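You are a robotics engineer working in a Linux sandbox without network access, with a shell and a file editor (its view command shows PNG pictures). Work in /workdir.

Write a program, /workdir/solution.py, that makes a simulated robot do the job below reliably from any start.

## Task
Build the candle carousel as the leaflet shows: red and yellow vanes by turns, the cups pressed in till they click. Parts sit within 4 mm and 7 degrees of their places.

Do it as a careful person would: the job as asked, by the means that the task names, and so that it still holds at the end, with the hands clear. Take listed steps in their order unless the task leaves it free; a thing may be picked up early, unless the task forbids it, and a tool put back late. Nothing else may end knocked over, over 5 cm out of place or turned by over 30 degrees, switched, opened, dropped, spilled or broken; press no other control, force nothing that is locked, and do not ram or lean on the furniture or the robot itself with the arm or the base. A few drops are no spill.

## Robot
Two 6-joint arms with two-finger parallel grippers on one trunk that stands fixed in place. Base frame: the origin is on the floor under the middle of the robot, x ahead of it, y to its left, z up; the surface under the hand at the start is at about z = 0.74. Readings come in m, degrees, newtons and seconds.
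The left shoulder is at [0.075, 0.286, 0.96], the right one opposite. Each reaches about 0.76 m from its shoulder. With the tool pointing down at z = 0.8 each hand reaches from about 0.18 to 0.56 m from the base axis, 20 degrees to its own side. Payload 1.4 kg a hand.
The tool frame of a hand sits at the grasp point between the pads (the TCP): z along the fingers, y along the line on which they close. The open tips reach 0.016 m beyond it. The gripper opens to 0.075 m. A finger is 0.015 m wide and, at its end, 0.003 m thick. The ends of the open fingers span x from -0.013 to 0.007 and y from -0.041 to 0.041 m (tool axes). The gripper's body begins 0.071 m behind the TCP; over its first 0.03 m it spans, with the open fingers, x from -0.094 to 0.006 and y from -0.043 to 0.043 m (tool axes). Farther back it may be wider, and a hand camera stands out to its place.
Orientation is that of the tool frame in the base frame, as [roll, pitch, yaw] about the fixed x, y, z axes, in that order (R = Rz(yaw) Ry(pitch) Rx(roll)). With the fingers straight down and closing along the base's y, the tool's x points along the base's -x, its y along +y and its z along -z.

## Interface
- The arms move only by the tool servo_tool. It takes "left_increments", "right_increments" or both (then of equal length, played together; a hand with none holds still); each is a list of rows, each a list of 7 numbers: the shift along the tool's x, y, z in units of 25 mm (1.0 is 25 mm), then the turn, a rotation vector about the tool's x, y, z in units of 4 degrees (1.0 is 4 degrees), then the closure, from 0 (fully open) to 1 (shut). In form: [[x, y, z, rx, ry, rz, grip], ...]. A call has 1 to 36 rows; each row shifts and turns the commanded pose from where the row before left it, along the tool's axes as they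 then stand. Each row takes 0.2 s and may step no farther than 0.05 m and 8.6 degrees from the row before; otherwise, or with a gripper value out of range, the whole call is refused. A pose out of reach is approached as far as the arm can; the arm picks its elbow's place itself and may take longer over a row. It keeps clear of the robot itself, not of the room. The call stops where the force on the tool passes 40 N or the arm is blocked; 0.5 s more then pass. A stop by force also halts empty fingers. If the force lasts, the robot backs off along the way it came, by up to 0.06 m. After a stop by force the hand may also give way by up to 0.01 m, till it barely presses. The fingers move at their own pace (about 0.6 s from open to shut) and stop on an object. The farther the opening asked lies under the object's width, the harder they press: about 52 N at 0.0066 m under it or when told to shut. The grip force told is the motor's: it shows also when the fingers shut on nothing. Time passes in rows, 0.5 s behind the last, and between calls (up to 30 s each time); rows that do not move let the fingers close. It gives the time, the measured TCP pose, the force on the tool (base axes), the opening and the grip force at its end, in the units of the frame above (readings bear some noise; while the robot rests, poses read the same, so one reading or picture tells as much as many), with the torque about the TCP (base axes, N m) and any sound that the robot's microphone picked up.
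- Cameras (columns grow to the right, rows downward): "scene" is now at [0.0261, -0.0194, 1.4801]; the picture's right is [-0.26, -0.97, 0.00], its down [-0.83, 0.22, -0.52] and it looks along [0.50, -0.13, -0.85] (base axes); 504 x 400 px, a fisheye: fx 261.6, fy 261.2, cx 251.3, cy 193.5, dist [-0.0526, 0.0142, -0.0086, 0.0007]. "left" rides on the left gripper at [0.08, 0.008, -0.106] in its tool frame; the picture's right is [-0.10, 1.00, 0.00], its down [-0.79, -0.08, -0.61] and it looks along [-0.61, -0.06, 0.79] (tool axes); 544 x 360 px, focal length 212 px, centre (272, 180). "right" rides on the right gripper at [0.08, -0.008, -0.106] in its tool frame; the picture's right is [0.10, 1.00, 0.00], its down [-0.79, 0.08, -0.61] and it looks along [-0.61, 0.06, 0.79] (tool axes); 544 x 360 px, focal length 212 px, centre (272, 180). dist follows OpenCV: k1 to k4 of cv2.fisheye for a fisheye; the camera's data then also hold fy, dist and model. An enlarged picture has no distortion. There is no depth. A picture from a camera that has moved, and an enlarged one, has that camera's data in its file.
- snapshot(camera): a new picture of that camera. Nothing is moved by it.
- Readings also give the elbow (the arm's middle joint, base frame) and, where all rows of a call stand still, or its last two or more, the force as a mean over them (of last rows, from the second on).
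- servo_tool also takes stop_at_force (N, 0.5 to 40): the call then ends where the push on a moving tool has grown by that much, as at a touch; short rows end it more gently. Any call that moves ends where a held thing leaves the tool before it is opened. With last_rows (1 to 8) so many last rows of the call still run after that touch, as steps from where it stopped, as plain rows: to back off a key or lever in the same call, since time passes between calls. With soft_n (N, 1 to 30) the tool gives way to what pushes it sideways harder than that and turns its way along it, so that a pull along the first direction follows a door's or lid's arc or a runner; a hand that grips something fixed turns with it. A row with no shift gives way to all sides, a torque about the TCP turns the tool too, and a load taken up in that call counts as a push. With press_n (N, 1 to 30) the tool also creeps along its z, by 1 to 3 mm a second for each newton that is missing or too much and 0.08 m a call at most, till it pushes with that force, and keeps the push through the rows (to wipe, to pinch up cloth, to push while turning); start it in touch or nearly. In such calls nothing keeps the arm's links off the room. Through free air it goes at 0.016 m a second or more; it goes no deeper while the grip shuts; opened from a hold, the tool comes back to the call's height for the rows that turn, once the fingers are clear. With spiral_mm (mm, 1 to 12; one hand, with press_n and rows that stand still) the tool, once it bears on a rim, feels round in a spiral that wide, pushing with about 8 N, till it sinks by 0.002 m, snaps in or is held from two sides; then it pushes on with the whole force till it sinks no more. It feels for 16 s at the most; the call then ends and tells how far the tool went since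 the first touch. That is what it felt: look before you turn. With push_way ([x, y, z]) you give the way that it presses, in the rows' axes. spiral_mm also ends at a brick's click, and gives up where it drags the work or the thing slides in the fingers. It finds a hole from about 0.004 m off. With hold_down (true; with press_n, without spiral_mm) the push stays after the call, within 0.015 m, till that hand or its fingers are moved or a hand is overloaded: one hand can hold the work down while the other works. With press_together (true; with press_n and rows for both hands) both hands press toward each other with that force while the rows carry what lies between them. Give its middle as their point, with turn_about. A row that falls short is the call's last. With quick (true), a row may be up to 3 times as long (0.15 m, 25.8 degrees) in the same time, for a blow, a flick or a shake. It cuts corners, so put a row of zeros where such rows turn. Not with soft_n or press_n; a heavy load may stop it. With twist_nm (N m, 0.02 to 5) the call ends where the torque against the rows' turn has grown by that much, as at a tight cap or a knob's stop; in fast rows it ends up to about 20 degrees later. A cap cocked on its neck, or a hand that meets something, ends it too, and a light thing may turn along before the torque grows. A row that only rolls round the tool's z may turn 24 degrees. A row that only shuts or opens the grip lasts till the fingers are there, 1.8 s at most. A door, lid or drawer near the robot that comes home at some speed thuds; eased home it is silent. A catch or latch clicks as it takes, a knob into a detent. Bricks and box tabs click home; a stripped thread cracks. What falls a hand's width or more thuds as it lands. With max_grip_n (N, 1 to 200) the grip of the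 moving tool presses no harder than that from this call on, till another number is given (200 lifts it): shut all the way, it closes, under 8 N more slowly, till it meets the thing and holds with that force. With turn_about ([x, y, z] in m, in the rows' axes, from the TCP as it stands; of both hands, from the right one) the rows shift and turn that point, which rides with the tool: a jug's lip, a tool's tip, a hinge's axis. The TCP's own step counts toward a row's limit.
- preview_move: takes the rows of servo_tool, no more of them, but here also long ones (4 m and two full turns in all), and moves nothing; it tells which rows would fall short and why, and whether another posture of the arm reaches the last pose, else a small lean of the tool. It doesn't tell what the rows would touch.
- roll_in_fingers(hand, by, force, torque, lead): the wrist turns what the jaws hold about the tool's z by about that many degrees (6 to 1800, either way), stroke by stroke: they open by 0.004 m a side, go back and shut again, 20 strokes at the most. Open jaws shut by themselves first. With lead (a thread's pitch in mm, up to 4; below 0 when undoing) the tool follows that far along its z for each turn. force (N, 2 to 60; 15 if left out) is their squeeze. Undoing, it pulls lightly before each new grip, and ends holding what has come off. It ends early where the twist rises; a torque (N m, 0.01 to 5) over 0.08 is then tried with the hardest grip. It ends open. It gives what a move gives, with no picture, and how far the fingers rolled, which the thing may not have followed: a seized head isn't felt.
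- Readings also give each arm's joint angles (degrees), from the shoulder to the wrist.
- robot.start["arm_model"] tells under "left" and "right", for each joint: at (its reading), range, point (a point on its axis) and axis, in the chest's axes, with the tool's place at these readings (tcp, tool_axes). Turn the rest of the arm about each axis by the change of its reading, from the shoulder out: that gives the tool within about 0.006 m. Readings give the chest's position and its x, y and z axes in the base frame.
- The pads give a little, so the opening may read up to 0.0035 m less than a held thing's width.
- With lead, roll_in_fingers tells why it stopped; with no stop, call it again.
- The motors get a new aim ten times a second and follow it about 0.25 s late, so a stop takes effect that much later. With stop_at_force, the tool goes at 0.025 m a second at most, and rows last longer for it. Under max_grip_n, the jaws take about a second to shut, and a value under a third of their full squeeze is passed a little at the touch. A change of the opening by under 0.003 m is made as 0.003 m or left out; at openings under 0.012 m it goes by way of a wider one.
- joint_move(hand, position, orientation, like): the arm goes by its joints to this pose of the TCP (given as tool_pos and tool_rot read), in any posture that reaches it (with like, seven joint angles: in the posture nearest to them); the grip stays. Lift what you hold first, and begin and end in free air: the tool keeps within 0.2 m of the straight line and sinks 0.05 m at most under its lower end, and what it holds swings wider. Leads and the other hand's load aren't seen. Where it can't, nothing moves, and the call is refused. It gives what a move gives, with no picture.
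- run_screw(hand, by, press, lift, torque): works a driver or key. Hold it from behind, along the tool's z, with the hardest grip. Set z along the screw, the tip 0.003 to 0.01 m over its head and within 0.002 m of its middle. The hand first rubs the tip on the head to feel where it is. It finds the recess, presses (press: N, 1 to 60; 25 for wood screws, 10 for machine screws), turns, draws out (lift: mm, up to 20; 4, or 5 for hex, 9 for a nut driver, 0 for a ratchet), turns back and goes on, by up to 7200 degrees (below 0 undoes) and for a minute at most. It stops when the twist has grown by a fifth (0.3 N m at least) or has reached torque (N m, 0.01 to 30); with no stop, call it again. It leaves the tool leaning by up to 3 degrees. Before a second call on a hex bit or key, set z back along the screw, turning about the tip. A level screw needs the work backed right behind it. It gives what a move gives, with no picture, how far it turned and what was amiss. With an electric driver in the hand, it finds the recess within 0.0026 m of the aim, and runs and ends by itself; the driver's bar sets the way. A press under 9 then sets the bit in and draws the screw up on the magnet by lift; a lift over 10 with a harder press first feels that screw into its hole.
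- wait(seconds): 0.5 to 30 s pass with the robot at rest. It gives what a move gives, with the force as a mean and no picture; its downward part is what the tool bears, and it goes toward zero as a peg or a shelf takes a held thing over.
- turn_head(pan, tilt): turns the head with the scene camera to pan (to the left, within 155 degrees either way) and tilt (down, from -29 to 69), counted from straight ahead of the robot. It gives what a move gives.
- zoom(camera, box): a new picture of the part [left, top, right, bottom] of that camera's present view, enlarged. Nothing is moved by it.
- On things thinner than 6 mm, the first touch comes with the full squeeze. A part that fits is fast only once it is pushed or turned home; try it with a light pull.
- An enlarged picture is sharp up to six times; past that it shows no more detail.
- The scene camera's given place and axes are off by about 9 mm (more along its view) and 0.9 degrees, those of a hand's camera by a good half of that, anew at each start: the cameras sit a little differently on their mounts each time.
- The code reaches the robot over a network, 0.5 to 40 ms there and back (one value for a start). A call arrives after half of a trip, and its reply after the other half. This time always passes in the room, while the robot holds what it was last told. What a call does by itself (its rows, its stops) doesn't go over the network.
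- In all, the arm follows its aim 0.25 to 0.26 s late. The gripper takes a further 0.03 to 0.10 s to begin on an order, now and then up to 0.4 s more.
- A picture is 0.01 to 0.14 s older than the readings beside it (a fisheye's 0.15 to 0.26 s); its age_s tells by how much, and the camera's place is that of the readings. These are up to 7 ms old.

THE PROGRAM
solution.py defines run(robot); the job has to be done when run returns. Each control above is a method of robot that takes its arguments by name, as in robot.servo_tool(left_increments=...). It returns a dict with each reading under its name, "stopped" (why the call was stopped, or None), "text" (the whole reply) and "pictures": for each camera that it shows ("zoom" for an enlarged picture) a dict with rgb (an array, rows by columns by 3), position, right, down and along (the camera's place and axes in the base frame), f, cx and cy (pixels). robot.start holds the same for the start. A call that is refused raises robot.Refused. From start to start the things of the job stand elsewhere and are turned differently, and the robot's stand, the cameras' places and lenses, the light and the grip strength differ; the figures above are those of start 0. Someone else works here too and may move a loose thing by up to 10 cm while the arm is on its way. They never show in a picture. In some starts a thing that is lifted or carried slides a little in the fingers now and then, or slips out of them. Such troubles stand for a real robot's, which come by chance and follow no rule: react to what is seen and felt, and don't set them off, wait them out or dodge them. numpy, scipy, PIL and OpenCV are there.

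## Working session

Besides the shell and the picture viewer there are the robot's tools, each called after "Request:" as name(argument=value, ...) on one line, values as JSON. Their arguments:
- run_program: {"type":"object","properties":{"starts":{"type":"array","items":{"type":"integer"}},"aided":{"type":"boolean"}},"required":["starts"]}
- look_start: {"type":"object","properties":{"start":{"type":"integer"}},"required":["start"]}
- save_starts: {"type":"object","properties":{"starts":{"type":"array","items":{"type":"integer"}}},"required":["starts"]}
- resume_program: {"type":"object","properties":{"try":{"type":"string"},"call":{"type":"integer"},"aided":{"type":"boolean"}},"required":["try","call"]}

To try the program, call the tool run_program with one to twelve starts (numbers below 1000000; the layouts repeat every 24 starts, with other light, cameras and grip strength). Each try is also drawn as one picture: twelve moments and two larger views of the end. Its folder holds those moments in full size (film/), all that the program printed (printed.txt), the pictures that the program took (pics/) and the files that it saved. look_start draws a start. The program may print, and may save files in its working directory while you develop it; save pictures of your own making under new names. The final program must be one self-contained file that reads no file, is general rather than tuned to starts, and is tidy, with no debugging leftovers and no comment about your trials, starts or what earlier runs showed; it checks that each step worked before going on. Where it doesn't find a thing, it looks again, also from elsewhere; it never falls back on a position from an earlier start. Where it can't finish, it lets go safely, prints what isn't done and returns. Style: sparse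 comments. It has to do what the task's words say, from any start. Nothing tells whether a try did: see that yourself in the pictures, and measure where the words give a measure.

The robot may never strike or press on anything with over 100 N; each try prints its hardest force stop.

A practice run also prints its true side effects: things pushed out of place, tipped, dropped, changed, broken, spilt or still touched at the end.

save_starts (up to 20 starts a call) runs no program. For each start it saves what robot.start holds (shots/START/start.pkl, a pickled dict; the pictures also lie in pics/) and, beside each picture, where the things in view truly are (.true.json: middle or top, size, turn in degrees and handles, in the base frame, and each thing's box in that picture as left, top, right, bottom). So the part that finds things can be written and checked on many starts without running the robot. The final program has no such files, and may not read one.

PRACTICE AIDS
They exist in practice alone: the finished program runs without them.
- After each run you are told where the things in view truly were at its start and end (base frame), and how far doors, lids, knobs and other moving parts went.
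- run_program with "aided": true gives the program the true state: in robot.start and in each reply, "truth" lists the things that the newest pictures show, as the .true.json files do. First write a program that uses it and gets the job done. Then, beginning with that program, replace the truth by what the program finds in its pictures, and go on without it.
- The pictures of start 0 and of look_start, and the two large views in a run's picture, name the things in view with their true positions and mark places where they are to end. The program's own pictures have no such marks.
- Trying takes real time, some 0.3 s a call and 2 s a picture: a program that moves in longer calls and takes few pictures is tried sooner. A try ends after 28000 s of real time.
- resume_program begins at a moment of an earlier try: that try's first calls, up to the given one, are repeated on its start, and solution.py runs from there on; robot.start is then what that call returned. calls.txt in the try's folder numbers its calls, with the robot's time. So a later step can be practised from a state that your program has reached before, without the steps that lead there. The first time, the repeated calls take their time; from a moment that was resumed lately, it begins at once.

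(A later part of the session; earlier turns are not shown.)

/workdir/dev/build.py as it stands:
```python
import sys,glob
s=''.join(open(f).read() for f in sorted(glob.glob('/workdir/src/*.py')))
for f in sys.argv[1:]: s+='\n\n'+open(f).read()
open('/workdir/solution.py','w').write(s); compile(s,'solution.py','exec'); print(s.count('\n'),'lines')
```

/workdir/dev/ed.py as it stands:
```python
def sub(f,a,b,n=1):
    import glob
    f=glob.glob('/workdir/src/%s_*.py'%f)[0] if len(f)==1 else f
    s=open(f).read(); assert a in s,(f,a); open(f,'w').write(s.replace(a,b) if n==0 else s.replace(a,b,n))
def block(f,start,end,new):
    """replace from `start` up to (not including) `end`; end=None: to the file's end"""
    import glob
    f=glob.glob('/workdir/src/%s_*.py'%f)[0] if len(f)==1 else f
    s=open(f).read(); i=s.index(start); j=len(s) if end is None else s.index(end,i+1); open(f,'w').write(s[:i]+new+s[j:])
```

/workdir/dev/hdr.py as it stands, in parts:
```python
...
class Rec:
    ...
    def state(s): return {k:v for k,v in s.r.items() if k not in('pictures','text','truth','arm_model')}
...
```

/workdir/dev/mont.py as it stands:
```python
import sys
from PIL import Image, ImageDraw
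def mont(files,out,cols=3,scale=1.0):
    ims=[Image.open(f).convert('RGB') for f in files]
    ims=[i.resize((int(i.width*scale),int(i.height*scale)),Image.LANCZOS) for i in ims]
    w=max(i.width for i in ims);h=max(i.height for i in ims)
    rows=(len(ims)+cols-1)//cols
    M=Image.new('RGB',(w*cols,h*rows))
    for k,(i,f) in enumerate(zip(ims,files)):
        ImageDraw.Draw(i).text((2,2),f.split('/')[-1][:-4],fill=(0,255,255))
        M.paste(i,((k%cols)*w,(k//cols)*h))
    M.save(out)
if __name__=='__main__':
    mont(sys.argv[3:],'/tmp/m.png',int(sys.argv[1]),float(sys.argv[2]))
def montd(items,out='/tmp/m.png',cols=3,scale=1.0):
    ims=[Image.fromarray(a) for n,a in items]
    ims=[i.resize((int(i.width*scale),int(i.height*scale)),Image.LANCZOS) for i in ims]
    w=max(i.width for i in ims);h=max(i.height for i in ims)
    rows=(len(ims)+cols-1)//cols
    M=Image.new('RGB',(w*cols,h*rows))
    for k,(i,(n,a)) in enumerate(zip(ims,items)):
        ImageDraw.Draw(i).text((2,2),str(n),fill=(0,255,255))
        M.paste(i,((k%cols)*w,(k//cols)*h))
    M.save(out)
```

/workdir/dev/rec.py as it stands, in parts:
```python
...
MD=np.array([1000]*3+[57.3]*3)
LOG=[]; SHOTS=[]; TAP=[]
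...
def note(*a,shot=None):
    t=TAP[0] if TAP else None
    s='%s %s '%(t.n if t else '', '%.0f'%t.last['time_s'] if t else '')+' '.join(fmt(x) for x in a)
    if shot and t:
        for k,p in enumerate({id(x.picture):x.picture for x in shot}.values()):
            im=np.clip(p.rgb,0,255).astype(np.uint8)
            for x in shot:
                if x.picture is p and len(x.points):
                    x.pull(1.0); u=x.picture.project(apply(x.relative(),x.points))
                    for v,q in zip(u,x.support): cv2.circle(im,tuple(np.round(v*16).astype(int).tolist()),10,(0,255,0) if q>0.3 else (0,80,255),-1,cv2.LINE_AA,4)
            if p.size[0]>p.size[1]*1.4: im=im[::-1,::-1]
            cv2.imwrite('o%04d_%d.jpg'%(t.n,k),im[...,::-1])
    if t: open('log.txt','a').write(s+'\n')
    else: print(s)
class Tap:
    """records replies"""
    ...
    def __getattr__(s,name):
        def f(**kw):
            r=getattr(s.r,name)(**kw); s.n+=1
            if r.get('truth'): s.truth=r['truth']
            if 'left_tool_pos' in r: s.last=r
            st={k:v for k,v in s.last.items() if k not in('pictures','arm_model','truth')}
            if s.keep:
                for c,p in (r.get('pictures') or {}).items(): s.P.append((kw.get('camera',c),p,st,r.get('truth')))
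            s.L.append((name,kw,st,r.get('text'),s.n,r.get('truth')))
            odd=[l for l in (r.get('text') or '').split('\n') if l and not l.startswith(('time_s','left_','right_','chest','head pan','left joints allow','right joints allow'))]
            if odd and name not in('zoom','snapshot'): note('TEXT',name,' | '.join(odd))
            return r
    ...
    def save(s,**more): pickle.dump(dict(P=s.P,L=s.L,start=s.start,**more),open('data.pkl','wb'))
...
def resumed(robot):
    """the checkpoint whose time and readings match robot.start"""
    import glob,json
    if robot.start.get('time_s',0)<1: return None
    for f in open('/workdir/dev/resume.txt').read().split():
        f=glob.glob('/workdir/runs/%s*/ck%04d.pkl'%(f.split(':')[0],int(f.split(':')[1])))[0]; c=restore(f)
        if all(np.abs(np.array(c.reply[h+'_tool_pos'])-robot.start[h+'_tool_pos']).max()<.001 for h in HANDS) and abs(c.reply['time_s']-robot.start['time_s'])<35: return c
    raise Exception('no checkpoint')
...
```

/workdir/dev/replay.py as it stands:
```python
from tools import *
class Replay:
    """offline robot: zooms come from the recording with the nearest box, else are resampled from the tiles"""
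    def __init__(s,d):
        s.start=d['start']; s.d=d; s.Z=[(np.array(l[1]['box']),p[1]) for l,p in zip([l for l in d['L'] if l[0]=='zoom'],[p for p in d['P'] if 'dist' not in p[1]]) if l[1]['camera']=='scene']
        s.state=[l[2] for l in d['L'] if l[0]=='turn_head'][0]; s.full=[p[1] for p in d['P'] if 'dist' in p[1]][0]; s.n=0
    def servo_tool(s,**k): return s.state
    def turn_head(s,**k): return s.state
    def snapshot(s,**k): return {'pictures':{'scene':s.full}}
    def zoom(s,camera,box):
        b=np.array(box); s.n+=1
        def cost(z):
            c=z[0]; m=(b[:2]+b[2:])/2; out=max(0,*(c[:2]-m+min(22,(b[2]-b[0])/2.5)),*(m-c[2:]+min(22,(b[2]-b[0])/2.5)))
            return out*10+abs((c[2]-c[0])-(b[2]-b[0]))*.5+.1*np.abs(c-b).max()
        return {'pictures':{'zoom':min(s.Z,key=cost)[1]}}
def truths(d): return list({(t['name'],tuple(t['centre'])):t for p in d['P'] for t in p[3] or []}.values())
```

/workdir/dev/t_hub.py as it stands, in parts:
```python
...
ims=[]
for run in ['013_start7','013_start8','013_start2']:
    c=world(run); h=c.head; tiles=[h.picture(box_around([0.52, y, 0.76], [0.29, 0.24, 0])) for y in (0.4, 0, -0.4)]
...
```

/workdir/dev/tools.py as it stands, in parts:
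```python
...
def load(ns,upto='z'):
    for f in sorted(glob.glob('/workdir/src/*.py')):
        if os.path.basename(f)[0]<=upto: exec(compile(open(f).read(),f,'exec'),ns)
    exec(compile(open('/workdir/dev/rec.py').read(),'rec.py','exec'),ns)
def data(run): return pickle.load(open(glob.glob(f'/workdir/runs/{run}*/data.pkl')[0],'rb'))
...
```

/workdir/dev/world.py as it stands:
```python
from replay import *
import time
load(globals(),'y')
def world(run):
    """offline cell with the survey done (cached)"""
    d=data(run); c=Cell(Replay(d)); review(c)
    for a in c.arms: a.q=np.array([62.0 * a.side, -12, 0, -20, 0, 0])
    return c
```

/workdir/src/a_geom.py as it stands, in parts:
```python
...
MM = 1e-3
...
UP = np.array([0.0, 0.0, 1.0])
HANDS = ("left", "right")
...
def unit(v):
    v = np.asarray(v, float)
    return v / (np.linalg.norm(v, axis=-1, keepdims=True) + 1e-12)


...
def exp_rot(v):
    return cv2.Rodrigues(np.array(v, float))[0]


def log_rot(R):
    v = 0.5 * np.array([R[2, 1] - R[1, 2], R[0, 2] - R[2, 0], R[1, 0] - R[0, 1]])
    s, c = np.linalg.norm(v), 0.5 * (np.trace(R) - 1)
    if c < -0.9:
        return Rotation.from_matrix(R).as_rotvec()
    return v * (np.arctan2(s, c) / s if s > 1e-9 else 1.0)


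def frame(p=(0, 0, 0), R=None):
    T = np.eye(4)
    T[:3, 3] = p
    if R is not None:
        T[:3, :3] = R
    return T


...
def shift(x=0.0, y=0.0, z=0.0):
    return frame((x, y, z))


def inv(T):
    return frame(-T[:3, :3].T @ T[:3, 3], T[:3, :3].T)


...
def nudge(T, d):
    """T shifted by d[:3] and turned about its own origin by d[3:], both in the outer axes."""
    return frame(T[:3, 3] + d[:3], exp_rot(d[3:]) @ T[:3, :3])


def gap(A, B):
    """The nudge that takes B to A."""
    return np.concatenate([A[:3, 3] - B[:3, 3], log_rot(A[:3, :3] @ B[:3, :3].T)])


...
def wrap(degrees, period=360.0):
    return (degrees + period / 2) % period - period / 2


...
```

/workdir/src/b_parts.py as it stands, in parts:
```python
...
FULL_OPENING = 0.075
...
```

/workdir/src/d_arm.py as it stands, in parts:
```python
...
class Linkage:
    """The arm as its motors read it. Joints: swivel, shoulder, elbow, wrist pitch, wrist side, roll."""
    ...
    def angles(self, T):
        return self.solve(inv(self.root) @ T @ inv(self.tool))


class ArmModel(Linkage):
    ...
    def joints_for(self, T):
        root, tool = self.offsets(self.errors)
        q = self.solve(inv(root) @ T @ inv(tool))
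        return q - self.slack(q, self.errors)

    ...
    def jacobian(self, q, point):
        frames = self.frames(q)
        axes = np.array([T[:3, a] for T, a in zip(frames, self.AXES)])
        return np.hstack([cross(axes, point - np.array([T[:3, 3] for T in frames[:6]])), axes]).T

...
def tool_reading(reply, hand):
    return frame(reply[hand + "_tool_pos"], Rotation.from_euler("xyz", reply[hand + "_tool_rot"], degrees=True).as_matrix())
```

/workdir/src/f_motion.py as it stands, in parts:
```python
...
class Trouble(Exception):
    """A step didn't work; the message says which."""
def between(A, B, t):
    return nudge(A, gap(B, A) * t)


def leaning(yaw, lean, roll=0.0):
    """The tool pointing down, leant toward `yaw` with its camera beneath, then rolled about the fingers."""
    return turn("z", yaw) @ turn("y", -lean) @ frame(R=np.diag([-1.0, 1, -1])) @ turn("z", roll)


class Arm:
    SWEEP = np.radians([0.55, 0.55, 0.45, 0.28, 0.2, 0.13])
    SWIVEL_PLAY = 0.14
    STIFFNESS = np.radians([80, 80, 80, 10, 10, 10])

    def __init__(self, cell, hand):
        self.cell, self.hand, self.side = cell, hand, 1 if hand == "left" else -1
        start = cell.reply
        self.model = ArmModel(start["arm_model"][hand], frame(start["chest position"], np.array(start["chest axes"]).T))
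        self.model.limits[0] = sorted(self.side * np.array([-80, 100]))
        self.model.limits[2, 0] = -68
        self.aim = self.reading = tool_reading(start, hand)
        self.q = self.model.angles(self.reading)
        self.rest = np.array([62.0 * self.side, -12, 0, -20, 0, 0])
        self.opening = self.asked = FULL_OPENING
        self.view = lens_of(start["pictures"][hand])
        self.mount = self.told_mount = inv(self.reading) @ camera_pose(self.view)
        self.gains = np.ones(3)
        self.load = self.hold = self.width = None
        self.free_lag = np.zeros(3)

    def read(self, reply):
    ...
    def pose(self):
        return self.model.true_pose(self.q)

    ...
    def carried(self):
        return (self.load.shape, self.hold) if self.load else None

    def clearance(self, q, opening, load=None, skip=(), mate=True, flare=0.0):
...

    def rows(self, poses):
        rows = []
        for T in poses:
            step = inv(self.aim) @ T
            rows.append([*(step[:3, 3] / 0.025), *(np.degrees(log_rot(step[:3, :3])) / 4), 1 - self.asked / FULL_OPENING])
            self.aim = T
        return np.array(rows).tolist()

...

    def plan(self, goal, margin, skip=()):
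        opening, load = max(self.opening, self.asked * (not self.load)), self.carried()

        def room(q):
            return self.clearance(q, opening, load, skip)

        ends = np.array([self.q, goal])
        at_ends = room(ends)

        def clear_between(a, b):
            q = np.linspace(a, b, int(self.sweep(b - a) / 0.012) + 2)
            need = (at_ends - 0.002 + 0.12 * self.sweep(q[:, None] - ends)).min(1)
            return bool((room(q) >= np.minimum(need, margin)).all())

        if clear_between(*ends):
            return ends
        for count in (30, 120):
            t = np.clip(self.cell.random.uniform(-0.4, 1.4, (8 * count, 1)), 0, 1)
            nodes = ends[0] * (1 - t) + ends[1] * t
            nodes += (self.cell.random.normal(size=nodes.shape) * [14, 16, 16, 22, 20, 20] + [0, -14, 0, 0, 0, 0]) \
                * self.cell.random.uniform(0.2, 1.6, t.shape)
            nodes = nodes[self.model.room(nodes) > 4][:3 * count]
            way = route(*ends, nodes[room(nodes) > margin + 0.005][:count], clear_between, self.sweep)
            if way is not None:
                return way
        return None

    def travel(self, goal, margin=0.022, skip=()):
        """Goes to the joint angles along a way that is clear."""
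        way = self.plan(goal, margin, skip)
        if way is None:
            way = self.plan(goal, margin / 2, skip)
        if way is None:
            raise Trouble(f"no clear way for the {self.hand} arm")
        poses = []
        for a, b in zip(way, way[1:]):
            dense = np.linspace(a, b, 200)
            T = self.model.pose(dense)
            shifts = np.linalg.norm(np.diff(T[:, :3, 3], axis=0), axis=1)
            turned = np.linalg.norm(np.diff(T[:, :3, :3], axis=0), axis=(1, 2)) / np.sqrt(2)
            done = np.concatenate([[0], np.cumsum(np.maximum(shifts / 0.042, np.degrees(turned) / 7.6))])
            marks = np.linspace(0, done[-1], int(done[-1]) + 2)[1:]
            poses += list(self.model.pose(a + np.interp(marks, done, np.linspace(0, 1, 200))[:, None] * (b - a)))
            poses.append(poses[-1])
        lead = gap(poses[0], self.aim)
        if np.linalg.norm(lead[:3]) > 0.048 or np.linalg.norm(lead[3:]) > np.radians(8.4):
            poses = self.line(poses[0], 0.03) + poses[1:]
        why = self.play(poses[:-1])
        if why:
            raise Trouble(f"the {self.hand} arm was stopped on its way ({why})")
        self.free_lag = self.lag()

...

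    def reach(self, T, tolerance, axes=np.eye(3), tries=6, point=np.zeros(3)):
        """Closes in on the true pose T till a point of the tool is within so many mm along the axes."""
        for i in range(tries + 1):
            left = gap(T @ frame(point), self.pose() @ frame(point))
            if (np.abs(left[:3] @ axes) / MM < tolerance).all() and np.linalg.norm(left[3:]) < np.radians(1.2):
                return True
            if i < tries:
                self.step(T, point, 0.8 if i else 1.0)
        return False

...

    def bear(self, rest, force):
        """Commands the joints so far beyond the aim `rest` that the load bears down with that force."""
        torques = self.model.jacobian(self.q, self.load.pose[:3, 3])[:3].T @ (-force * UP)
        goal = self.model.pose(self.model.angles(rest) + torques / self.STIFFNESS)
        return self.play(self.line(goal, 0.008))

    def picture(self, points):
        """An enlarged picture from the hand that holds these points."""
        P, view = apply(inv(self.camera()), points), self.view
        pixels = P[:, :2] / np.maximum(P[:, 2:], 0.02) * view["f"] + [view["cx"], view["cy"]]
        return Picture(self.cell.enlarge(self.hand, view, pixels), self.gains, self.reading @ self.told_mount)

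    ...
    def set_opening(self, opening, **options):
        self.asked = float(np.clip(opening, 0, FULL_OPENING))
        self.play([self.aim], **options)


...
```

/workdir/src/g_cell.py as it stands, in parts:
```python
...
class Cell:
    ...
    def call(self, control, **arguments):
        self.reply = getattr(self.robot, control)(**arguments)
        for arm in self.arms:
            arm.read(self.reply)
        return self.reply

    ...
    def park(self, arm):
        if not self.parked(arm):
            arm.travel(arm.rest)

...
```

View /tmp/m.png

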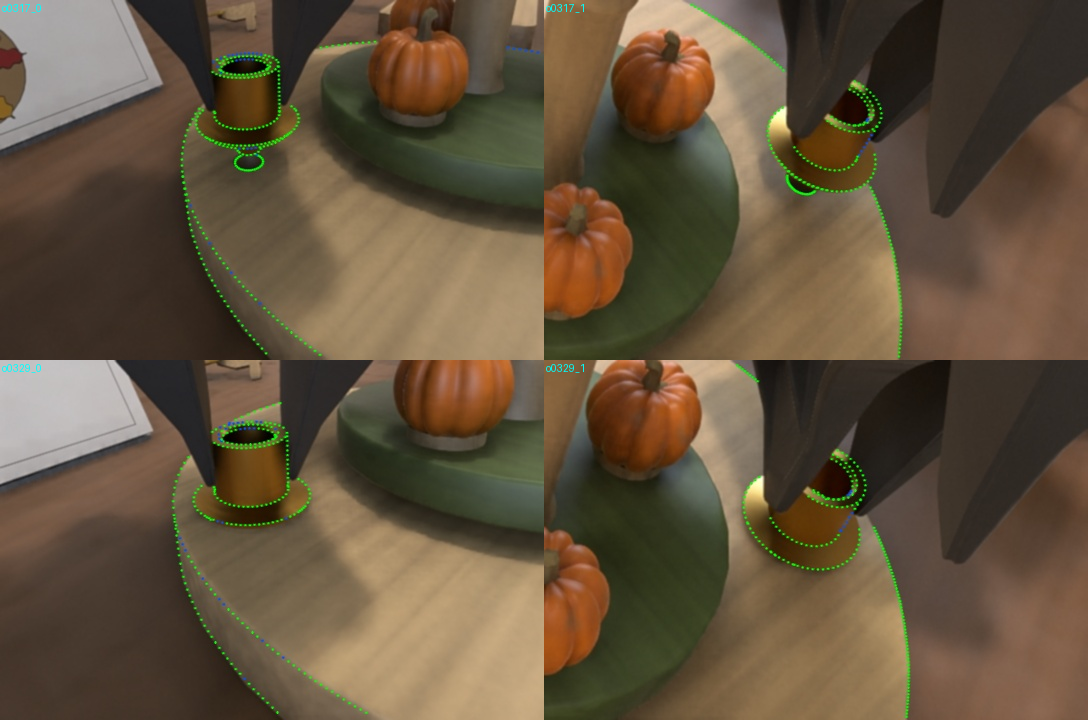

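```bash
cd /workdir && awk '$1>=118 && $1<=200' runs/018_start3/log.txt | cut -c1-210; cd dev; python3 - <<'EOF'
from tools import *
d=data('018_start3')
for l in d['L']:
    if l[4] in (130,150,165,180,195) or (l[0]=='zoom' and 135<l[4]<200 and l[1]['camera']=='right'):
        print(l[4],l[0],[(t['name'][-7:],t['centre'],t['tilt'],t['yaw']) for t in (l[5] or []) if 'turnt' in t['name'] or 'pump' in t['name'] and t['centre'][2]>.78 or 'base' in t['name']])
print([l[3] for l in d['L'] if l[0]=='servo_tool'][20])
EOF
```

```text
119 156 at grasp [-0.28 -0.20 0.27 -0.15 -0.16 -0.35]
120 157 closed pumpkin 31.90 32.60 26.90
124 160 load 0.55 [0.9 0.0 0.2 0.8 2.0 1.1] 31.90
125 161 CHECKPOINT 125 pumpkin
125 161 ROUTE pumpkin 0.56 right 0.00 [-6.6 -3.8 33.4]  right 0.56 [-6.6 -3.8 33.4] lean 48.12 52.13
128 166 over True 0.82 26.02 0.45
132 172 observe ['turntable', 'pumpkin'] [0.49 0.63 0.63 0.58] 1 [5.2 0.7 2.7 0.0 0.6 -2.8] [0.4 0.6 0.1 2.1 -0.5 -0.1] cam [-0.04 0.12 0.78 -0.32 0.37 -0.09]
132 172 misfit 4.16 23.08 2.64
134 174 over True 0.52 20.94 0.35
136 175 over True 0.72 15.86 0.49
138 175 observe ['turntable', 'pumpkin'] [0.51 0.68 0.63 0.66] 2 [0.61 -0.20 -0.05 -0.26 -0.18 -0.04] [0.09 0.53 0.04 0.65 -0.35 0.44] cam [0.4 0.7 1.1 -0.5 0.4 -0.0]
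138 175 misfit 1.34 15.72 1.08
144 180 over False 0.92 10.43 0.15
145 181 enter 0.97 10.23 0.15 F [0.00 -0.70 -0.90] lag [0.4 -2.1 2.2]
146 182 enter 0.79 10.05 0.08 F [-0.10 -0.70 0.60] lag [1.1 -1.9 -1.6]
147 182 enter 1.10 7.83 0.15 F [0.60 0.50 -0.10] lag [2.1 -1.8 -3.3]
155 188 over True 0.72 16.64 0.61
157 188 observe ['turntable', 'pumpkin'] [0.48 0.69 0.65 0.57] 1 [-0.6 0.2 1.1 0.1 0.0 -5.6] [-0.05 -0.22 0.02 -0.08 0.23 0.36] cam [-0.2 0.6 1.2 -0.4 0.2 -0.0]
157 188 misfit 4.54 15.65 0.46
161 192 over True 0.41 14.31 0.38
162 193 enter 0.87 14.64 0.36 F [-0.80 -1.00 -0.50] lag [4.4 -0.6 7.0]
163 194 enter 5.95 16.68 1.43 F [1.2 0.9 0.0] lag [-0.2 -3.8 -3.2]
164 194 enter 2.44 10.89 0.99 F [0.4 0.3 1.3] lag [-2.7 -4.0 -7.7]
167 197 over True 0.95 15.26 0.77
169 197 observe ['turntable', 'pumpkin'] [0.49 0.70 0.62 0.62] 2 [-0.24 0.10 -0.27 -0.07 0.01 -0.90] [0.08 -0.20 0.09 0.03 -0.25 0.19] cam [-0.1 0.5 1.7 -0.4 0.4 -0.0]
169 197 misfit 0.83 15.58 0.54
175 202 over True 0.42 12.91 0.43
176 203 enter 1.28 13.70 0.30 F [-0.20 0.20 0.00] lag [1.9 -3.1 -2.8]
177 203 enter 2.91 11.30 0.73 F [-1.3 -0.5 1.6] lag [-0.8 -4.2 -7.8]
178 204 enter 5.88 11.19 2.04 F [0.3 0.1 2.7] lag [-5.3 -7.1 -12.4]
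182 207 over True 0.37 15.02 0.42
184 207 observe ['turntable', 'pumpkin'] [0.50 0.68 0.61 0.62] 1 [0.1 0.1 0.6 -0.0 -0.1 5.1] [0.08 0.35 -0.05 0.35 -0.14 0.17] cam [-0.3 0.8 2.3 -0.3 0.3 -0.1]
184 207 misfit 3.40 14.31 0.34
188 211 over True 0.50 14.53 0.30
189 212 enter 2.40 12.50 0.45 F [-0.80 -0.60 -0.20] lag [2.1 -3.0 -4.2]
190 212 enter 3.71 10.57 1.23 F [-0.5 0.5 1.4] lag [-0.8 -4.9 -8.3]
191 213 enter 4.15 10.39 1.39 F [-0.9 0.6 2.1] lag [-3.7 -6.9 -12.3]
193 215 TROUBLE the pumpkin doesn't go into its place
198 219 load 0.63 [1.2 0.2 -1.0 -1.5 2.4 -0.9] 31.90
130 wait [('el base', [0.482, 0.086, 0.789], 0, -59.0), ('rntable', [0.483, 0.086, 0.862], 0, 94.0), ('pumpkin', [0.501, 0.053, 0.816], 3, 149.0)]
137 zoom [('el base', [0.482, 0.086, 0.789], 0, -59.0), ('rntable', [0.483, 0.086, 0.862], 0, 94.0), ('pumpkin', [0.505, 0.053, 0.809], 1, 149.0)]
150 servo_tool [('el base', [0.482, 0.086, 0.789], 0, -59.0), ('rntable', [0.482, 0.086, 0.862], 0, 88.0), ('pumpkin', [0.501, 0.05, 0.802], 1, 149.0)]
156 zoom [('el base', [0.482, 0.086, 0.789], 0, -59.0), ('rntable', [0.482, 0.086, 0.862], 0, 88.0), ('pumpkin', [0.505, 0.053, 0.808], 1, 149.0)]
165 servo_tool [('el base', [0.482, 0.086, 0.789], 0, -59.0), ('rntable', [0.482, 0.086, 0.862], 0, 87.0), ('pumpkin', [0.502, 0.052, 0.806], 1, 149.0)]
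168 zoom [('el base', [0.482, 0.086, 0.789], 0, -59.0), ('rntable', [0.482, 0.086, 0.862], 0, 87.0), ('pumpkin', [0.501, 0.051, 0.809], 1, 149.0)]
180 servo_tool [('el base', [0.482, 0.086, 0.789], 0, -59.0), ('rntable', [0.482, 0.086, 0.862], 0, 93.0), ('pumpkin', [0.504, 0.053, 0.807], 0, 149.0)]
183 zoom [('el base', [0.482, 0.086, 0.789], 0, -59.0), ('rntable', [0.482, 0.086, 0.862], 0, 93.0), ('pumpkin', [0.501, 0.051, 0.807], 0, 149.0)]
195 servo_tool [('el base', [0.482, 0.086, 0.789], 0, -59.0), ('rntable', [0.482, 0.086, 0.862], 0, 95.0), ('pumpkin', [0.506, 0.054, 0.808], 1, 149.0)]
198 zoom [('el base', [0.482, 0.086, 0.789], 0, -59.0), ('rntable', [0.482, 0.086, 0.862], 0, 95.0), ('pumpkin', [0.502, 0.052, 0.824], 2, 149.0)]
time_s: 91.6
left_tool_pos: [0.1952, 0.5513, 1.0979]
left_tool_rot: [-179.6, 31.9, -117.8]
left_contact_force: [-0.3, -0.5, 0.7]
left_ft_torque: [0.02, 0.03, 0.01]
left_opening: 0.075
left_grip_force: 0.1
left_joint angles: [-61.9, -11.6, 0.0, 90.4, 69.3, 89.7, 0.2]
left_elbow: [0.045, 0.271, 1.219]
right_tool_pos: [0.3605, -0.3456, 0.8905]
right_tool_rot: [178.1, 46.9, -130.0]
right_contact_force: [-0.9, 0.5, -0.7]
right_ft_torque: [-0.04, 0.03, -0.01]
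right_opening: 0.0366
right_grip_force: 0.0
right_joint angles: [-25.8, 2.8, 0.0, 128.1, 36.9, 44.3, -71.5]
right_elbow: [0.0899, -0.3138, 1.224]
right joints allow a turn about the tool's z of: [200.0, -40.0]
chest position: [0.0001, 0.0001, 0.9601]
chest axes: [[1.0, 0.0, 0.0], [0.0, 1.0, 0.0], [0.0, 0.0, 1.0]]
head pan, tilt: [-0.1, 55.9]
```

```bash
cd /workdir && cat > /tmp/e1.py <<'EOF'
import sys; sys.path.insert(0,'/workdir/dev')
from ed import *
sub('f','''    SWIVEL_PLAY = 0.14
''','''    SWIVEL_PLAY = 0.14
    FRICTION = np.array([0.34, 0.72, 0.5, 0.42, 0.38, 0.22])
''')
sub('f','''        self.free_lag = np.zeros(3)
''','''        self.sag, self.aim_lost = np.zeros(6), False
''')
block('f','    def rows(self, poses):','    def plan(self','''    def rows(self, poses, pace):
        rows = []
        for T in poses:
            start, step = self.aim, gap(T, self.aim)
            n = int(max(np.linalg.norm(step[:3]) / pace, np.linalg.norm(step[3:]) / 0.145)) + 1
            for i in range(n):
                step = inv(self.aim) @ between(start, T, (i + 1) / n)
                rows.append([*(step[:3, 3] / 0.025), *(np.degrees(log_rot(step[:3, :3])) / 4), 1 - self.asked / FULL_OPENING])
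                self.aim = self.aim @ step
        return np.array(rows).tolist()

    def play(self, joints, pace=0.048, **options):
        """Commands these joint angles in turn; tells why the arm stopped short, if it did."""
        poses = self.model.pose(np.clip(joints, *self.model.limits.T)) if len(joints) else [self.aim]
        rows = self.rows(poses, pace)
        for i in range(0, len(rows), 36):
            reply = self.cell.call("servo_tool", **{self.hand + "_increments": rows[i:i + 36]}, **options)
            if reply["stopped"] or "out of reach" in reply["text"]:
                self.aim, self.aim_lost = self.reading, True
                return reply["stopped"] or "out of reach"
        return None

    def follow(self, legs):
        """Takes the joints along each leg; the command leads them by their sag and, the way they go, by their friction."""
        senses = [np.clip((leg[-1] - leg[0]) / 0.12, -1, 1) for leg in legs]
        joints = [leg[1:] + self.sag + self.FRICTION * sense for leg, sense in zip(legs, senses)]
        if (np.abs(self.sag + self.FRICTION * senses[0] - self.lead()) > 1.2 * self.FRICTION).any():
            joints.insert(0, [self.q + self.sag + 0.8 * self.FRICTION * senses[0]])
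        why = self.play(np.vstack(joints))
        lead, moved = self.lead(), self.q - legs[-1][0]
        if not why and self.push() < 3.5:
            self.sag = np.where(np.abs(moved) > 0.15, 0.4 * self.sag + 0.6 * (lead - self.FRICTION * np.sign(moved)),
                                np.clip(self.sag, lead - self.FRICTION, lead + self.FRICTION))
        return why

    def lead(self):
        return np.nan_to_num(self.model.angles(self.aim) - self.q)

    def push(self):
        return float(np.linalg.norm(self.force))

    def regain_aim(self):
        """After a stop the command is known only roughly; a move by the joints to where the arm is sets it afresh."""
        reply, hand = self.cell.reply, self.hand
        try:
            self.cell.call("joint_move", hand=hand, position=reply[hand + "_tool_pos"], orientation=reply[hand + "_tool_rot"],
                           like=reply[hand + "_joint angles"])
        except self.cell.robot.Refused:
            return
        self.aim, self.sag, self.aim_lost = tool_reading(reply, hand), np.zeros(6), False

''')
block('f','        way = self.plan(goal, margin, skip)','    def reach(self','''        if self.aim_lost and self.clearance(self.q, self.opening, self.carried())[0] > 0.008:
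            self.regain_aim()
        way = self.plan(goal, margin, skip)
        if way is None:
            way = self.plan(goal, margin / 2, skip)
        if way is None:
            raise Trouble(f"no clear way for the {self.hand} arm")
        legs = []
        for a, b in zip(way, way[1:]):
            T = self.model.pose(np.linspace(a, b, 200))
            shifts = np.linalg.norm(np.diff(T[:, :3, 3], axis=0), axis=1)
            turned = np.linalg.norm(np.diff(T[:, :3, :3], axis=0), axis=(1, 2)) / np.sqrt(2)
            done = np.concatenate([[0], np.cumsum(np.maximum(shifts / 0.042, np.degrees(turned) / 7.6))])
            marks = np.interp(np.linspace(0, done[-1], int(done[-1]) + 2), done, np.linspace(0, 1, 200))
            legs.append(a + np.append(marks, [1.0] * (b is not way[-1]))[:, None] * (b - a))
        why = self.follow(legs)
        if why:
            raise Trouble(f"the {self.hand} arm was stopped on its way ({why})")

    def ease(self):
        """Takes the push off whatever the hand bears on."""
        for _ in range(3):
            if self.push() > 3.5:
                self.play([self.q + self.sag], 0.03)

    def step(self, T, point=np.zeros(3), pace=0.01, limit=8.0):
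        """One straight move that takes a point of the tool to where it is at the true pose T; a slight turn is left out."""
        now = self.pose() @ frame(point)
        left = gap(T @ frame(point), now)
        left[3:] *= np.linalg.norm(left[3:]) > np.radians(0.8)
        n = int(max(np.linalg.norm(left[:3]) / pace, np.linalg.norm(left[3:]) / 0.06)) + 1
        leg = self.model.joints_for(np.array([nudge(now, left * i / n) for i in range(n + 1)]) @ frame(-point))
        why = "out of reach" if self.model.room(leg[-1]) < -1 else self.follow([leg - leg[0] + self.q])
        if not why and self.push() > limit:
            why = "it met something"
        if why:
            self.ease()
            raise Trouble(f"the {self.hand} hand was stopped ({why})")

''')
sub('f','self.step(T, point, 0.8 if i else 1.0)','self.step(T, point)')
sub('f',"legs.append(a + np.append(marks, [1.0] * (b is not way[-1]))[:, None] * (b - a))","legs.append(a + np.append(marks, [1.0] * (len(legs) < len(way) - 2))[:, None] * (b - a))")
block('f','    def bear(self','    def picture(self','''    def bear(self, rest, force):
        """Commands the joints so far beyond `rest` that the load's foot pushes with that force."""
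        torques = self.model.jacobian(self.q, self.load.pose[:3, 3])[:3].T @ force
        return self.play([rest + torques / self.STIFFNESS], 0.01)

''')
sub('f','self.play([self.aim], **options)','self.play([], **options)')
EOF
python3 /tmp/e1.py; cat > dev/x_step.py <<'EOF'
def run(robot):
    robot=Tap(robot); c=Cell(robot); rnd=np.random.default_rng(1)
    try:
        for a in c.arms: c.park(a)
        for a in c.arms:
          for lean,z,roll in ((50,.98,0),(85,1.02,60)):
            T=frame([.42,.06*a.side,z])@leaning(-35*a.side,lean,roll*a.side)
            a.travel(a.model.joints_for(T)); note('arrive',gap(a.pose(),T)*MD,a.sag)
            E=[]
            for k in range(26):
                d=rnd.normal(size=3); d=unit(d)*(1,2,5,12)[k%4]*MM
                if k%3==0: d=np.linalg.norm(d)*UP*rnd.choice([-1,1])
                G=frame(a.pose()[:3,3]+d,T[:3,:3]); a.step(G,np.array([0,0,.03])); e=gap(a.pose()@shift(z=.03),G@shift(z=.03))*MD; E.append(e); note('step',d/MM,e,a.sag)
            E=np.array(E); print(a.hand,lean,'err',np.percentile(np.linalg.norm(E[:,:3],axis=1),[25,50,75,90,100]),np.percentile(np.linalg.norm(E[:,3:],axis=1),[50,90]))
          a.aim=nudge(a.aim,np.array([.004,0,.003,0,.02,0])); p=a.pose(); t=c.reply['time_s']; a.regain_aim(); print('regain',gap(a.pose(),p)*MD,c.reply['time_s']-t,a.lead()); c.park(a); print(a.lead())
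    finally: robot.save()
EOF
python3 dev/build.py dev/rec.py dev/x_step.py
```

```text
2297 lines
```

Request:
run_program(starts=[1,2], aided=true)

```text
start 1: the program crashed; ended at 13 s after 7 calls; force stops 0; side effects: none; picture: runs/019_start1/film.png
truly, at the start (base frame, m): carousel base middle [0.485, -0.026, 0.789], turned -101.0 degrees; carousel turntable middle [0.312, -0.461, 0.836], turned 31.0 degrees; peg pumpkin middle [0.326, -0.304, 0.765], turned 83.0 degrees; slim candle middle [0.431, 0.341, 0.787], turned -88.0 degrees; peg pumpkin middle [0.291, -0.213, 0.765], turned 126.0 degrees; slim candle middle [0.433, 0.266, 0.787], turned -88.0 degrees; peg pumpkin middle [0.357, -0.218, 0.765], turned 12.0 degrees; slim candle middle [0.436, 0.191, 0.787], turned -88.0 degrees; fan hub middle [0.453, -0.501, 0.764], turned 160.0 degrees; red leaf vane middle [0.551, 0.382, 0.751], turned -39.0 degrees; yellow leaf vane middle [0.542, 0.195, 0.767], turned 2.0 degrees; red leaf vane middle [0.54, 0.27, 0.767], turned 2.0 degrees; yellow leaf vane middle [0.616, -0.262, 0.766], turned -17.0 degrees; red leaf vane middle [0.594, -0.334, 0.766], turned -17.0 degrees; candle cup middle [0.27, 0.423, 0.757], turned 172.0 degrees; candle cup middle [0.282, 0.315, 0.757], turned -106.0 degrees
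truly, at the end (base frame, m): carousel base middle [0.485, -0.026, 0.789], turned -101.0 degrees; carousel turntable middle [0.312, -0.461, 0.836], turned 31.0 degrees; peg pumpkin middle [0.326, -0.304, 0.765], turned 83.0 degrees; slim candle middle [0.431, 0.341, 0.787], turned -88.0 degrees; peg pumpkin middle [0.291, -0.213, 0.765], turned 126.0 degrees; slim candle middle [0.433, 0.266, 0.787], turned -88.0 degrees; peg pumpkin middle [0.357, -0.218, 0.765], turned 12.0 degrees; slim candle middle [0.436, 0.191, 0.787], turned -88.0 degrees; fan hub middle [0.453, -0.501, 0.764], turned 160.0 degrees; red leaf vane middle [0.551, 0.382, 0.751], turned -39.0 degrees; yellow leaf vane middle [0.542, 0.195, 0.767], turned 2.0 degrees; red leaf vane middle [0.54, 0.27, 0.767], turned 2.0 degrees; yellow leaf vane middle [0.616, -0.262, 0.766], turned -17.0 degrees; red leaf vane middle [0.594, -0.334, 0.766], turned -17.0 degrees; yellow leaf vane middle [0.573, -0.406, 0.766], turned -17.0 degrees; candle cup middle [0.27, 0.423, 0.757], turned 172.0 degrees
solution.py:63: RuntimeWarning: overflow encountered in matmul
  return frame(-T[:3, :3].T @ T[:3, 3], T[:3, :3].T)
solution.py:981: RuntimeWarning: invalid value encountered in matmul
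  step = inv(self.aim) @ between(start, T, (i + 1) / n)
solution.py:983: RuntimeWarning: invalid value encountered in matmul
  self.aim = self.aim @ step
Traceback (most recent call last):
  File "solution.py", line 2294, in run
    G=frame(a.pose()[:3,3]+d,T[:3,:3]); a.step(G,np.array([0,0,.03])); e=gap(a.pose()@shift(z=.03),G@shift(z=.03))*MD; E.append(e); note('step',d/MM,e,a.sag)
                                        ~~~~~~^^^^^^^^^^^^^^^^^^^^^^^
  File "solution.py", line 1087, in step
    why = "out of reach" if self.model.room(leg[-1]) < -1 else self.follow([leg - leg[0] + self.q])
                                                               ~~~~~~~~~~~^^^^^^^^^^^^^^^^^^^^^^^^^
  File "solution.py", line 1003, in follow
    why = self.play(np.vstack(joints))
  File "solution.py", line 989, in play
    rows = self.rows(poses, pace)
  File "solution.py", line 979, in rows
    n = int(max(np.linalg.norm(step[:3]) / pace, np.linalg.norm(step[3:]) / 0.145)) + 1
        ~~~^^^^^^^^^^^^^^^^^^^^^^^^^^^^^^^^^^^^^^^^^^^^^^^^^^^^^^^^^^^^^^^^^^^^^^^^
ValueError: cannot convert float NaN to integer

start 2: the program crashed; ended at 11 s after 5 calls; force stops 0; side effects: none; picture: runs/019_start2/film.png
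truly, at the start (base frame, m): carousel base middle [0.454, 0.032, 0.789], turned -102.0 degrees; carousel turntable middle [0.303, -0.405, 0.836], turned 156.0 degrees; peg pumpkin middle [0.265, -0.103, 0.765], turned 81.0 degrees; slim candle middle [0.465, 0.422, 0.787], turned -101.0 degrees; peg pumpkin middle [0.428, -0.4, 0.765], turned -65.0 degrees; slim candle middle [0.451, 0.348, 0.787], turned -101.0 degrees; peg pumpkin middle [0.287, -0.172, 0.765], turned 149.0 degrees; slim candle middle [0.437, 0.275, 0.787], turned -101.0 degrees; fan hub middle [0.379, -0.198, 0.764], turned -104.0 degrees; red leaf vane middle [0.553, 0.494, 0.755], turned -113.0 degrees; yellow leaf vane middle [0.541, 0.255, 0.767], turned -10.0 degrees; red leaf vane middle [0.555, 0.328, 0.767], turned -10.0 degrees; yellow leaf vane middle [0.718, -0.095, 0.747], turned 27.0 degrees; red leaf vane middle [0.569, -0.25, 0.766], turned 0.0 degrees; yellow leaf vane middle [0.724, -0.316, 0.747], turned -48.0 degrees; candle cup middle [0.305, 0.403, 0.757], turned 1.0 degrees
truly, at the end (base frame, m): carousel base middle [0.454, 0.032, 0.789], turned -102.0 degrees; carousel turntable middle [0.303, -0.405, 0.836], turned 156.0 degrees; peg pumpkin middle [0.265, -0.103, 0.765], turned 81.0 degrees; slim candle middle [0.465, 0.422, 0.787], turned -101.0 degrees; peg pumpkin middle [0.428, -0.4, 0.765], turned -65.0 degrees; slim candle middle [0.451, 0.348, 0.787], turned -101.0 degrees; peg pumpkin middle [0.287, -0.172, 0.765], turned 149.0 degrees; slim candle middle [0.437, 0.275, 0.787], turned -101.0 degrees; fan hub middle [0.379, -0.198, 0.764], turned -104.0 degrees; red leaf vane middle [0.553, 0.494, 0.755], turned -113.0 degrees; yellow leaf vane middle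 [0.541, 0.255, 0.767], turned -10.0 degrees; red leaf vane middle [0.555, 0.328, 0.767], turned -10.0 degrees; yellow leaf vane middle [0.718, -0.095, 0.747], turned 27.0 degrees; red leaf vane middle [0.569, -0.25, 0.766], turned 0.0 degrees; yellow leaf vane middle [0.724, -0.316, 0.747], turned -48.0 degrees; candle cup middle [0.305, 0.403, 0.757], turned 1.0 degrees
Traceback (most recent call last):
  File "solution.py", line 2294, in run
    G=frame(a.pose()[:3,3]+d,T[:3,:3]); a.step(G,np.array([0,0,.03])); e=gap(a.pose()@shift(z=.03),G@shift(z=.03))*MD; E.append(e); note('step',d/MM,e,a.sag)
                                        ~~~~~~^^^^^^^^^^^^^^^^^^^^^^^
  File "solution.py", line 1087, in step
    why = "out of reach" if self.model.room(leg[-1]) < -1 else self.follow([leg - leg[0] + self.q])
                                                               ~~~~~~~~~~~^^^^^^^^^^^^^^^^^^^^^^^^^
  File "solution.py", line 1003, in follow
    why = self.play(np.vstack(joints))
  File "solution.py", line 991, in play
    reply = self.cell.call("servo_tool", **{self.hand + "_increments": rows[i:i + 36]}, **options)
  File "solution.py", line 1179, in call
    self.reply = getattr(self.robot, control)(**arguments)
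                 ~~~~~~~~~~~~~~~~~~~~~~~~~~~~^^^^^^^^^^^^^
  File "solution.py", line 2225, in f
    r=getattr(s.r,name)(**kw); s.n+=1
Refused: row 3 steps farther than a row can; nothing moved
```

```bash
cd /workdir && cat > /tmp/e1.py <<'EOF'
import sys; sys.path.insert(0,'/workdir/dev')
from ed import *
sub('f','''                step = inv(self.aim) @ between(start, T, (i + 1) / n)
''','''                before, self.aim = self.aim, T if i == n - 1 else between(start, T, (i + 1) / n)
                step = inv(before) @ self.aim
''')
sub('f','''                self.aim = self.aim @ step
''','')
sub('dev/rec.py',"""'%.0f'%t.last['time_s'] if t else '')""","""'%.0f/%.0f'%(t.last['time_s'],time.time()-T0) if t else '')""")
sub('dev/rec.py',"LOG=[];","T0=time.time(); LOG=[];")
EOF
python3 /tmp/e1.py; cat > dev/fake.py <<'EOF'
from world import *
class Fake(Replay):
    """kinematic stand-in with a dead band; pictures only from the recorded survey"""
    class Refused(Exception): pass
    def __init__(s,d):
        Replay.__init__(s,d); s.state={k:v for k,v in s.start.items() if k not in('pictures','truth')}; s.state.update(stopped=None,text='')
        s.m={h:Linkage(s.start['arm_model'][h],frame(s.start['chest position'],np.array(s.start['chest axes']).T)) for h in HANDS}
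        s.aim={h:tool_reading(s.start,h) for h in HANDS}; s.q={h:s.m[h].angles(s.aim[h]) for h in HANDS}; s.width={h:0 for h in HANDS}; s.calls=0; s.log=[]
    def reply(s,dt):
        s.state=dict(s.state); s.state['time_s']+=dt; s.calls+=1
        for h in HANDS:
            T=s.m[h].pose(s.q[h]); s.state[h+'_tool_pos']=T[:3,3].round(4).tolist(); s.state[h+'_tool_rot']=Rotation.from_matrix(T[:3,:3]).as_euler('xyz',degrees=True).round(1).tolist()
        return s.state
    def servo_tool(s,**k):
        for h in HANDS:
            for r in k.get(h+'_increments',[]):
                assert np.linalg.norm(r[:3])<=2 and np.linalg.norm(r[3:6])*4<=8.6 and 0<=r[6]<=1,r
                s.aim[h]=s.aim[h]@frame(np.array(r[:3])*.025,exp_rot(np.radians(np.array(r[3:6])*4))); qc=s.m[h].angles(s.aim[h]); assert np.isfinite(qc).all()
                qc[5]=s.q[h][5]+wrap(qc[5]-s.q[h][5]); b=np.array([.2,.7,.5,.4,.4,.2]); s.q[h]=np.clip(s.q[h],qc-b,qc+b); n=len(k[h+'_increments']); s.state[h+'_opening']=max(s.width[h],.075*(1-r[6]))
        return s.reply(.2*n+.5)
    def wait(s,seconds): return s.reply(seconds)
    def turn_head(s,**k): return s.reply(1)
    def joint_move(s,hand,position,orientation,like): s.aim[hand]=tool_reading(s.state,hand); return s.reply(1)
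EOF
cd dev; cat > t_fs.py <<'EOF'
from fake import *
exec(open('x_step.py').read().replace('robot=Tap(robot);','').replace('robot.save()','pass'))
note=lambda *a,**k:None
run(Fake(data('013_start2')))
EOF
python3 t_fs.py; cd ..; python3 dev/build.py dev/rec.py dev/x_step.py
```

```text
2297 linesTraceback (most recent call last):
  File "/workdir/dev/t_fs.py", line 2, in <module>
    exec(open('x_step.py').read().replace('robot=Tap(robot);','').replace('robot.save()','pass'))
    ~~~~^^^^^^^^^^^^^^^^^^^^^^^^^^^^^^^^^^^^^^^^^^^^^^^^^^^^^^^^^^^^^^^^^^^^^^^^^^^^^^^^^^^^^^^^^
  File "<string>", line 3
    try:
        ^
IndentationError: unindent does not match any outer indentation level
```

```bash
cd /workdir/dev; sed -i "s/replace('robot=Tap(robot);','')/replace('robot=Tap(robot); ','')/" t_fs.py; python3 t_fs.py
```

```text
left 50 err [0.2 0.3 0.5 0.6 0.8] [0.2 0.2]
left 85 err [0.1 0.3 0.5 0.9 1.4] [0.4 0.5]
regain [0.0 0.0 0.0 0.0 0.0 0.0] 1.0 [-0.1  0.0  0.0  0.0  0.0  0.0]
[ 0.3 -0.7 -0.5  0.4 -0.4  0.2]
right 50 err [0.2 0.3 0.6 0.9 1.3] [0.1 0.3]
right 85 err [0.1 0.2 0.3 0.6 1.2] [0.1 0.2]
regain [0.0 0.0 0.0 0.0 0.0 0.0] 1.0 [-0.1  0.0  0.0  0.0  0.0  0.0]
[-0.4 -0.7 -0.5  0.4  0.4 -0.2]
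```

Request:
run_program(starts=[1,2], aided=true)

```text
start 1: the program ran to its end; ended at 129 s after 114 calls; force stops 0; side effects: none; picture: runs/020_start1/film.png
truly, at the start (base frame, m): carousel base middle [0.485, -0.026, 0.789], turned -101.0 degrees; carousel turntable middle [0.312, -0.461, 0.836], turned 31.0 degrees; peg pumpkin middle [0.326, -0.304, 0.765], turned 83.0 degrees; slim candle middle [0.431, 0.341, 0.787], turned -88.0 degrees; peg pumpkin middle [0.291, -0.213, 0.765], turned 126.0 degrees; slim candle middle [0.433, 0.266, 0.787], turned -88.0 degrees; peg pumpkin middle [0.357, -0.218, 0.765], turned 12.0 degrees; slim candle middle [0.436, 0.191, 0.787], turned -88.0 degrees; fan hub middle [0.453, -0.501, 0.764], turned 160.0 degrees; red leaf vane middle [0.551, 0.382, 0.751], turned -39.0 degrees; yellow leaf vane middle [0.542, 0.195, 0.767], turned 2.0 degrees; red leaf vane middle [0.54, 0.27, 0.767], turned 2.0 degrees; yellow leaf vane middle [0.616, -0.262, 0.766], turned -17.0 degrees; red leaf vane middle [0.594, -0.334, 0.766], turned -17.0 degrees; candle cup middle [0.27, 0.423, 0.757], turned 172.0 degrees; candle cup middle [0.282, 0.315, 0.757], turned -106.0 degrees
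truly, at the end (base frame, m): carousel base middle [0.485, -0.026, 0.789], turned -101.0 degrees; carousel turntable middle [0.312, -0.461, 0.836], turned 31.0 degrees; peg pumpkin middle [0.326, -0.304, 0.765], turned 83.0 degrees; slim candle middle [0.431, 0.341, 0.787], turned -88.0 degrees; peg pumpkin middle [0.291, -0.213, 0.765], turned 126.0 degrees; slim candle middle [0.433, 0.266, 0.787], turned -88.0 degrees; peg pumpkin middle [0.357, -0.218, 0.765], turned 12.0 degrees; slim candle middle [0.436, 0.191, 0.787], turned -88.0 degrees; fan hub middle [0.453, -0.501, 0.764], turned 160.0 degrees; red leaf vane middle [0.551, 0.382, 0.751], turned -39.0 degrees; yellow leaf vane middle [0.542, 0.195, 0.767], turned 2.0 degrees; red leaf vane middle [0.54, 0.27, 0.767], turned 2.0 degrees; yellow leaf vane middle [0.616, -0.262, 0.766], turned -17.0 degrees; red leaf vane middle [0.594, -0.334, 0.766], turned -17.0 degrees; yellow leaf vane middle [0.573, -0.406, 0.766], turned -17.0 degrees; candle cup middle [0.27, 0.423, 0.757], turned 172.0 degrees
left 50 err [1.4 2.3 2.9 3.7 7.3] [0.5 1.0]
left 85 err [1.3 2.2 2.7 4.0 6.5] [0.5 0.9]
regain [-0.0 -0.4 -0.0 -0.0  0.0 -0.1] 0.6999999999999957 [-0.1 -0.0  0.0  0.0  0.1  0.0]
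[ 0.6  0.0 -1.0  0.8 -0.5  0.1]
right 50 err [1.3 1.7 2.4 3.2 3.9] [0.5 0.8]
right 85 err [1.1 2.0 3.5 4.4 5.8] [0.4 0.7]
regain [ 0.2 -0.3 -0.3 -0.1 -0.1 -0.1] 0.6999999999999886 [-0.1 -0.1 -0.0  0.1  0.1 -0.1]
[-0.3 -0.2 -0.6  0.4  0.2 -0.2]

start 2: the program ran to its end; ended at 132 s after 114 calls; force stops 0; side effects: none; picture: runs/020_start2/film.png
truly, at the start (base frame, m): carousel base middle [0.454, 0.032, 0.789], turned -102.0 degrees; carousel turntable middle [0.303, -0.405, 0.836], turned 156.0 degrees; peg pumpkin middle [0.265, -0.103, 0.765], turned 81.0 degrees; slim candle middle [0.465, 0.422, 0.787], turned -101.0 degrees; peg pumpkin middle [0.428, -0.4, 0.765], turned -65.0 degrees; slim candle middle [0.451, 0.348, 0.787], turned -101.0 degrees; peg pumpkin middle [0.287, -0.172, 0.765], turned 149.0 degrees; slim candle middle [0.437, 0.275, 0.787], turned -101.0 degrees; fan hub middle [0.379, -0.198, 0.764], turned -104.0 degrees; red leaf vane middle [0.553, 0.494, 0.755], turned -113.0 degrees; yellow leaf vane middle [0.541, 0.255, 0.767], turned -10.0 degrees; red leaf vane middle [0.555, 0.328, 0.767], turned -10.0 degrees; yellow leaf vane middle [0.718, -0.095, 0.747], turned 27.0 degrees; red leaf vane middle [0.569, -0.25, 0.766], turned 0.0 degrees; yellow leaf vane middle [0.724, -0.316, 0.747], turned -48.0 degrees; candle cup middle [0.305, 0.403, 0.757], turned 1.0 degrees
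truly, at the end (base frame, m): carousel base middle [0.454, 0.032, 0.789], turned -102.0 degrees; carousel turntable middle [0.303, -0.405, 0.836], turned 156.0 degrees; peg pumpkin middle [0.265, -0.103, 0.765], turned 81.0 degrees; slim candle middle [0.465, 0.422, 0.787], turned -101.0 degrees; peg pumpkin middle [0.428, -0.4, 0.765], turned -65.0 degrees; slim candle middle [0.451, 0.348, 0.787], turned -101.0 degrees; peg pumpkin middle [0.287, -0.172, 0.765], turned 149.0 degrees; slim candle middle [0.437, 0.275, 0.787], turned -101.0 degrees; fan hub middle [0.379, -0.198, 0.764], turned -104.0 degrees; red leaf vane middle [0.553, 0.494, 0.755], turned -113.0 degrees; yellow leaf vane middle [0.541, 0.255, 0.767], turned -10.0 degrees; red leaf vane middle [0.555, 0.328, 0.767], turned -10.0 degrees; yellow leaf vane middle [0.718, -0.095, 0.747], turned 27.0 degrees; red leaf vane middle [0.569, -0.25, 0.766], turned 0.0 degrees; yellow leaf vane middle [0.724, -0.316, 0.747], turned -48.0 degrees; candle cup middle [0.305, 0.403, 0.757], turned 1.0 degrees
left 50 err [1.6 1.8 2.3 2.7 4.1] [0.4 0.6]
left 85 err [1.3 1.9 2.7 3.0 4.1] [0.6 0.8]
regain [ 0.0 -0.3 -0.0 -0.0  0.0 -0.1] 0.7000000000000028 [-0.1 -0.0  0.0  0.0  0.1  0.0]
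[ 0.5  0.1 -1.0  0.7 -0.3 -0.0]
right 50 err [1.0 1.5 2.2 2.6 2.9] [0.4 0.7]
right 85 err [1.1 1.8 3.8 5.1 6.4] [0.5 0.7]
regain [-0.0 -0.1  1.4  0.1 -0.1  0.0] 0.7999999999999972 [-0.1  0.2  0.0 -0.0 -0.0 -0.0]
[-0.2 -0.3 -0.5  0.2 -0.0 -0.2]
```

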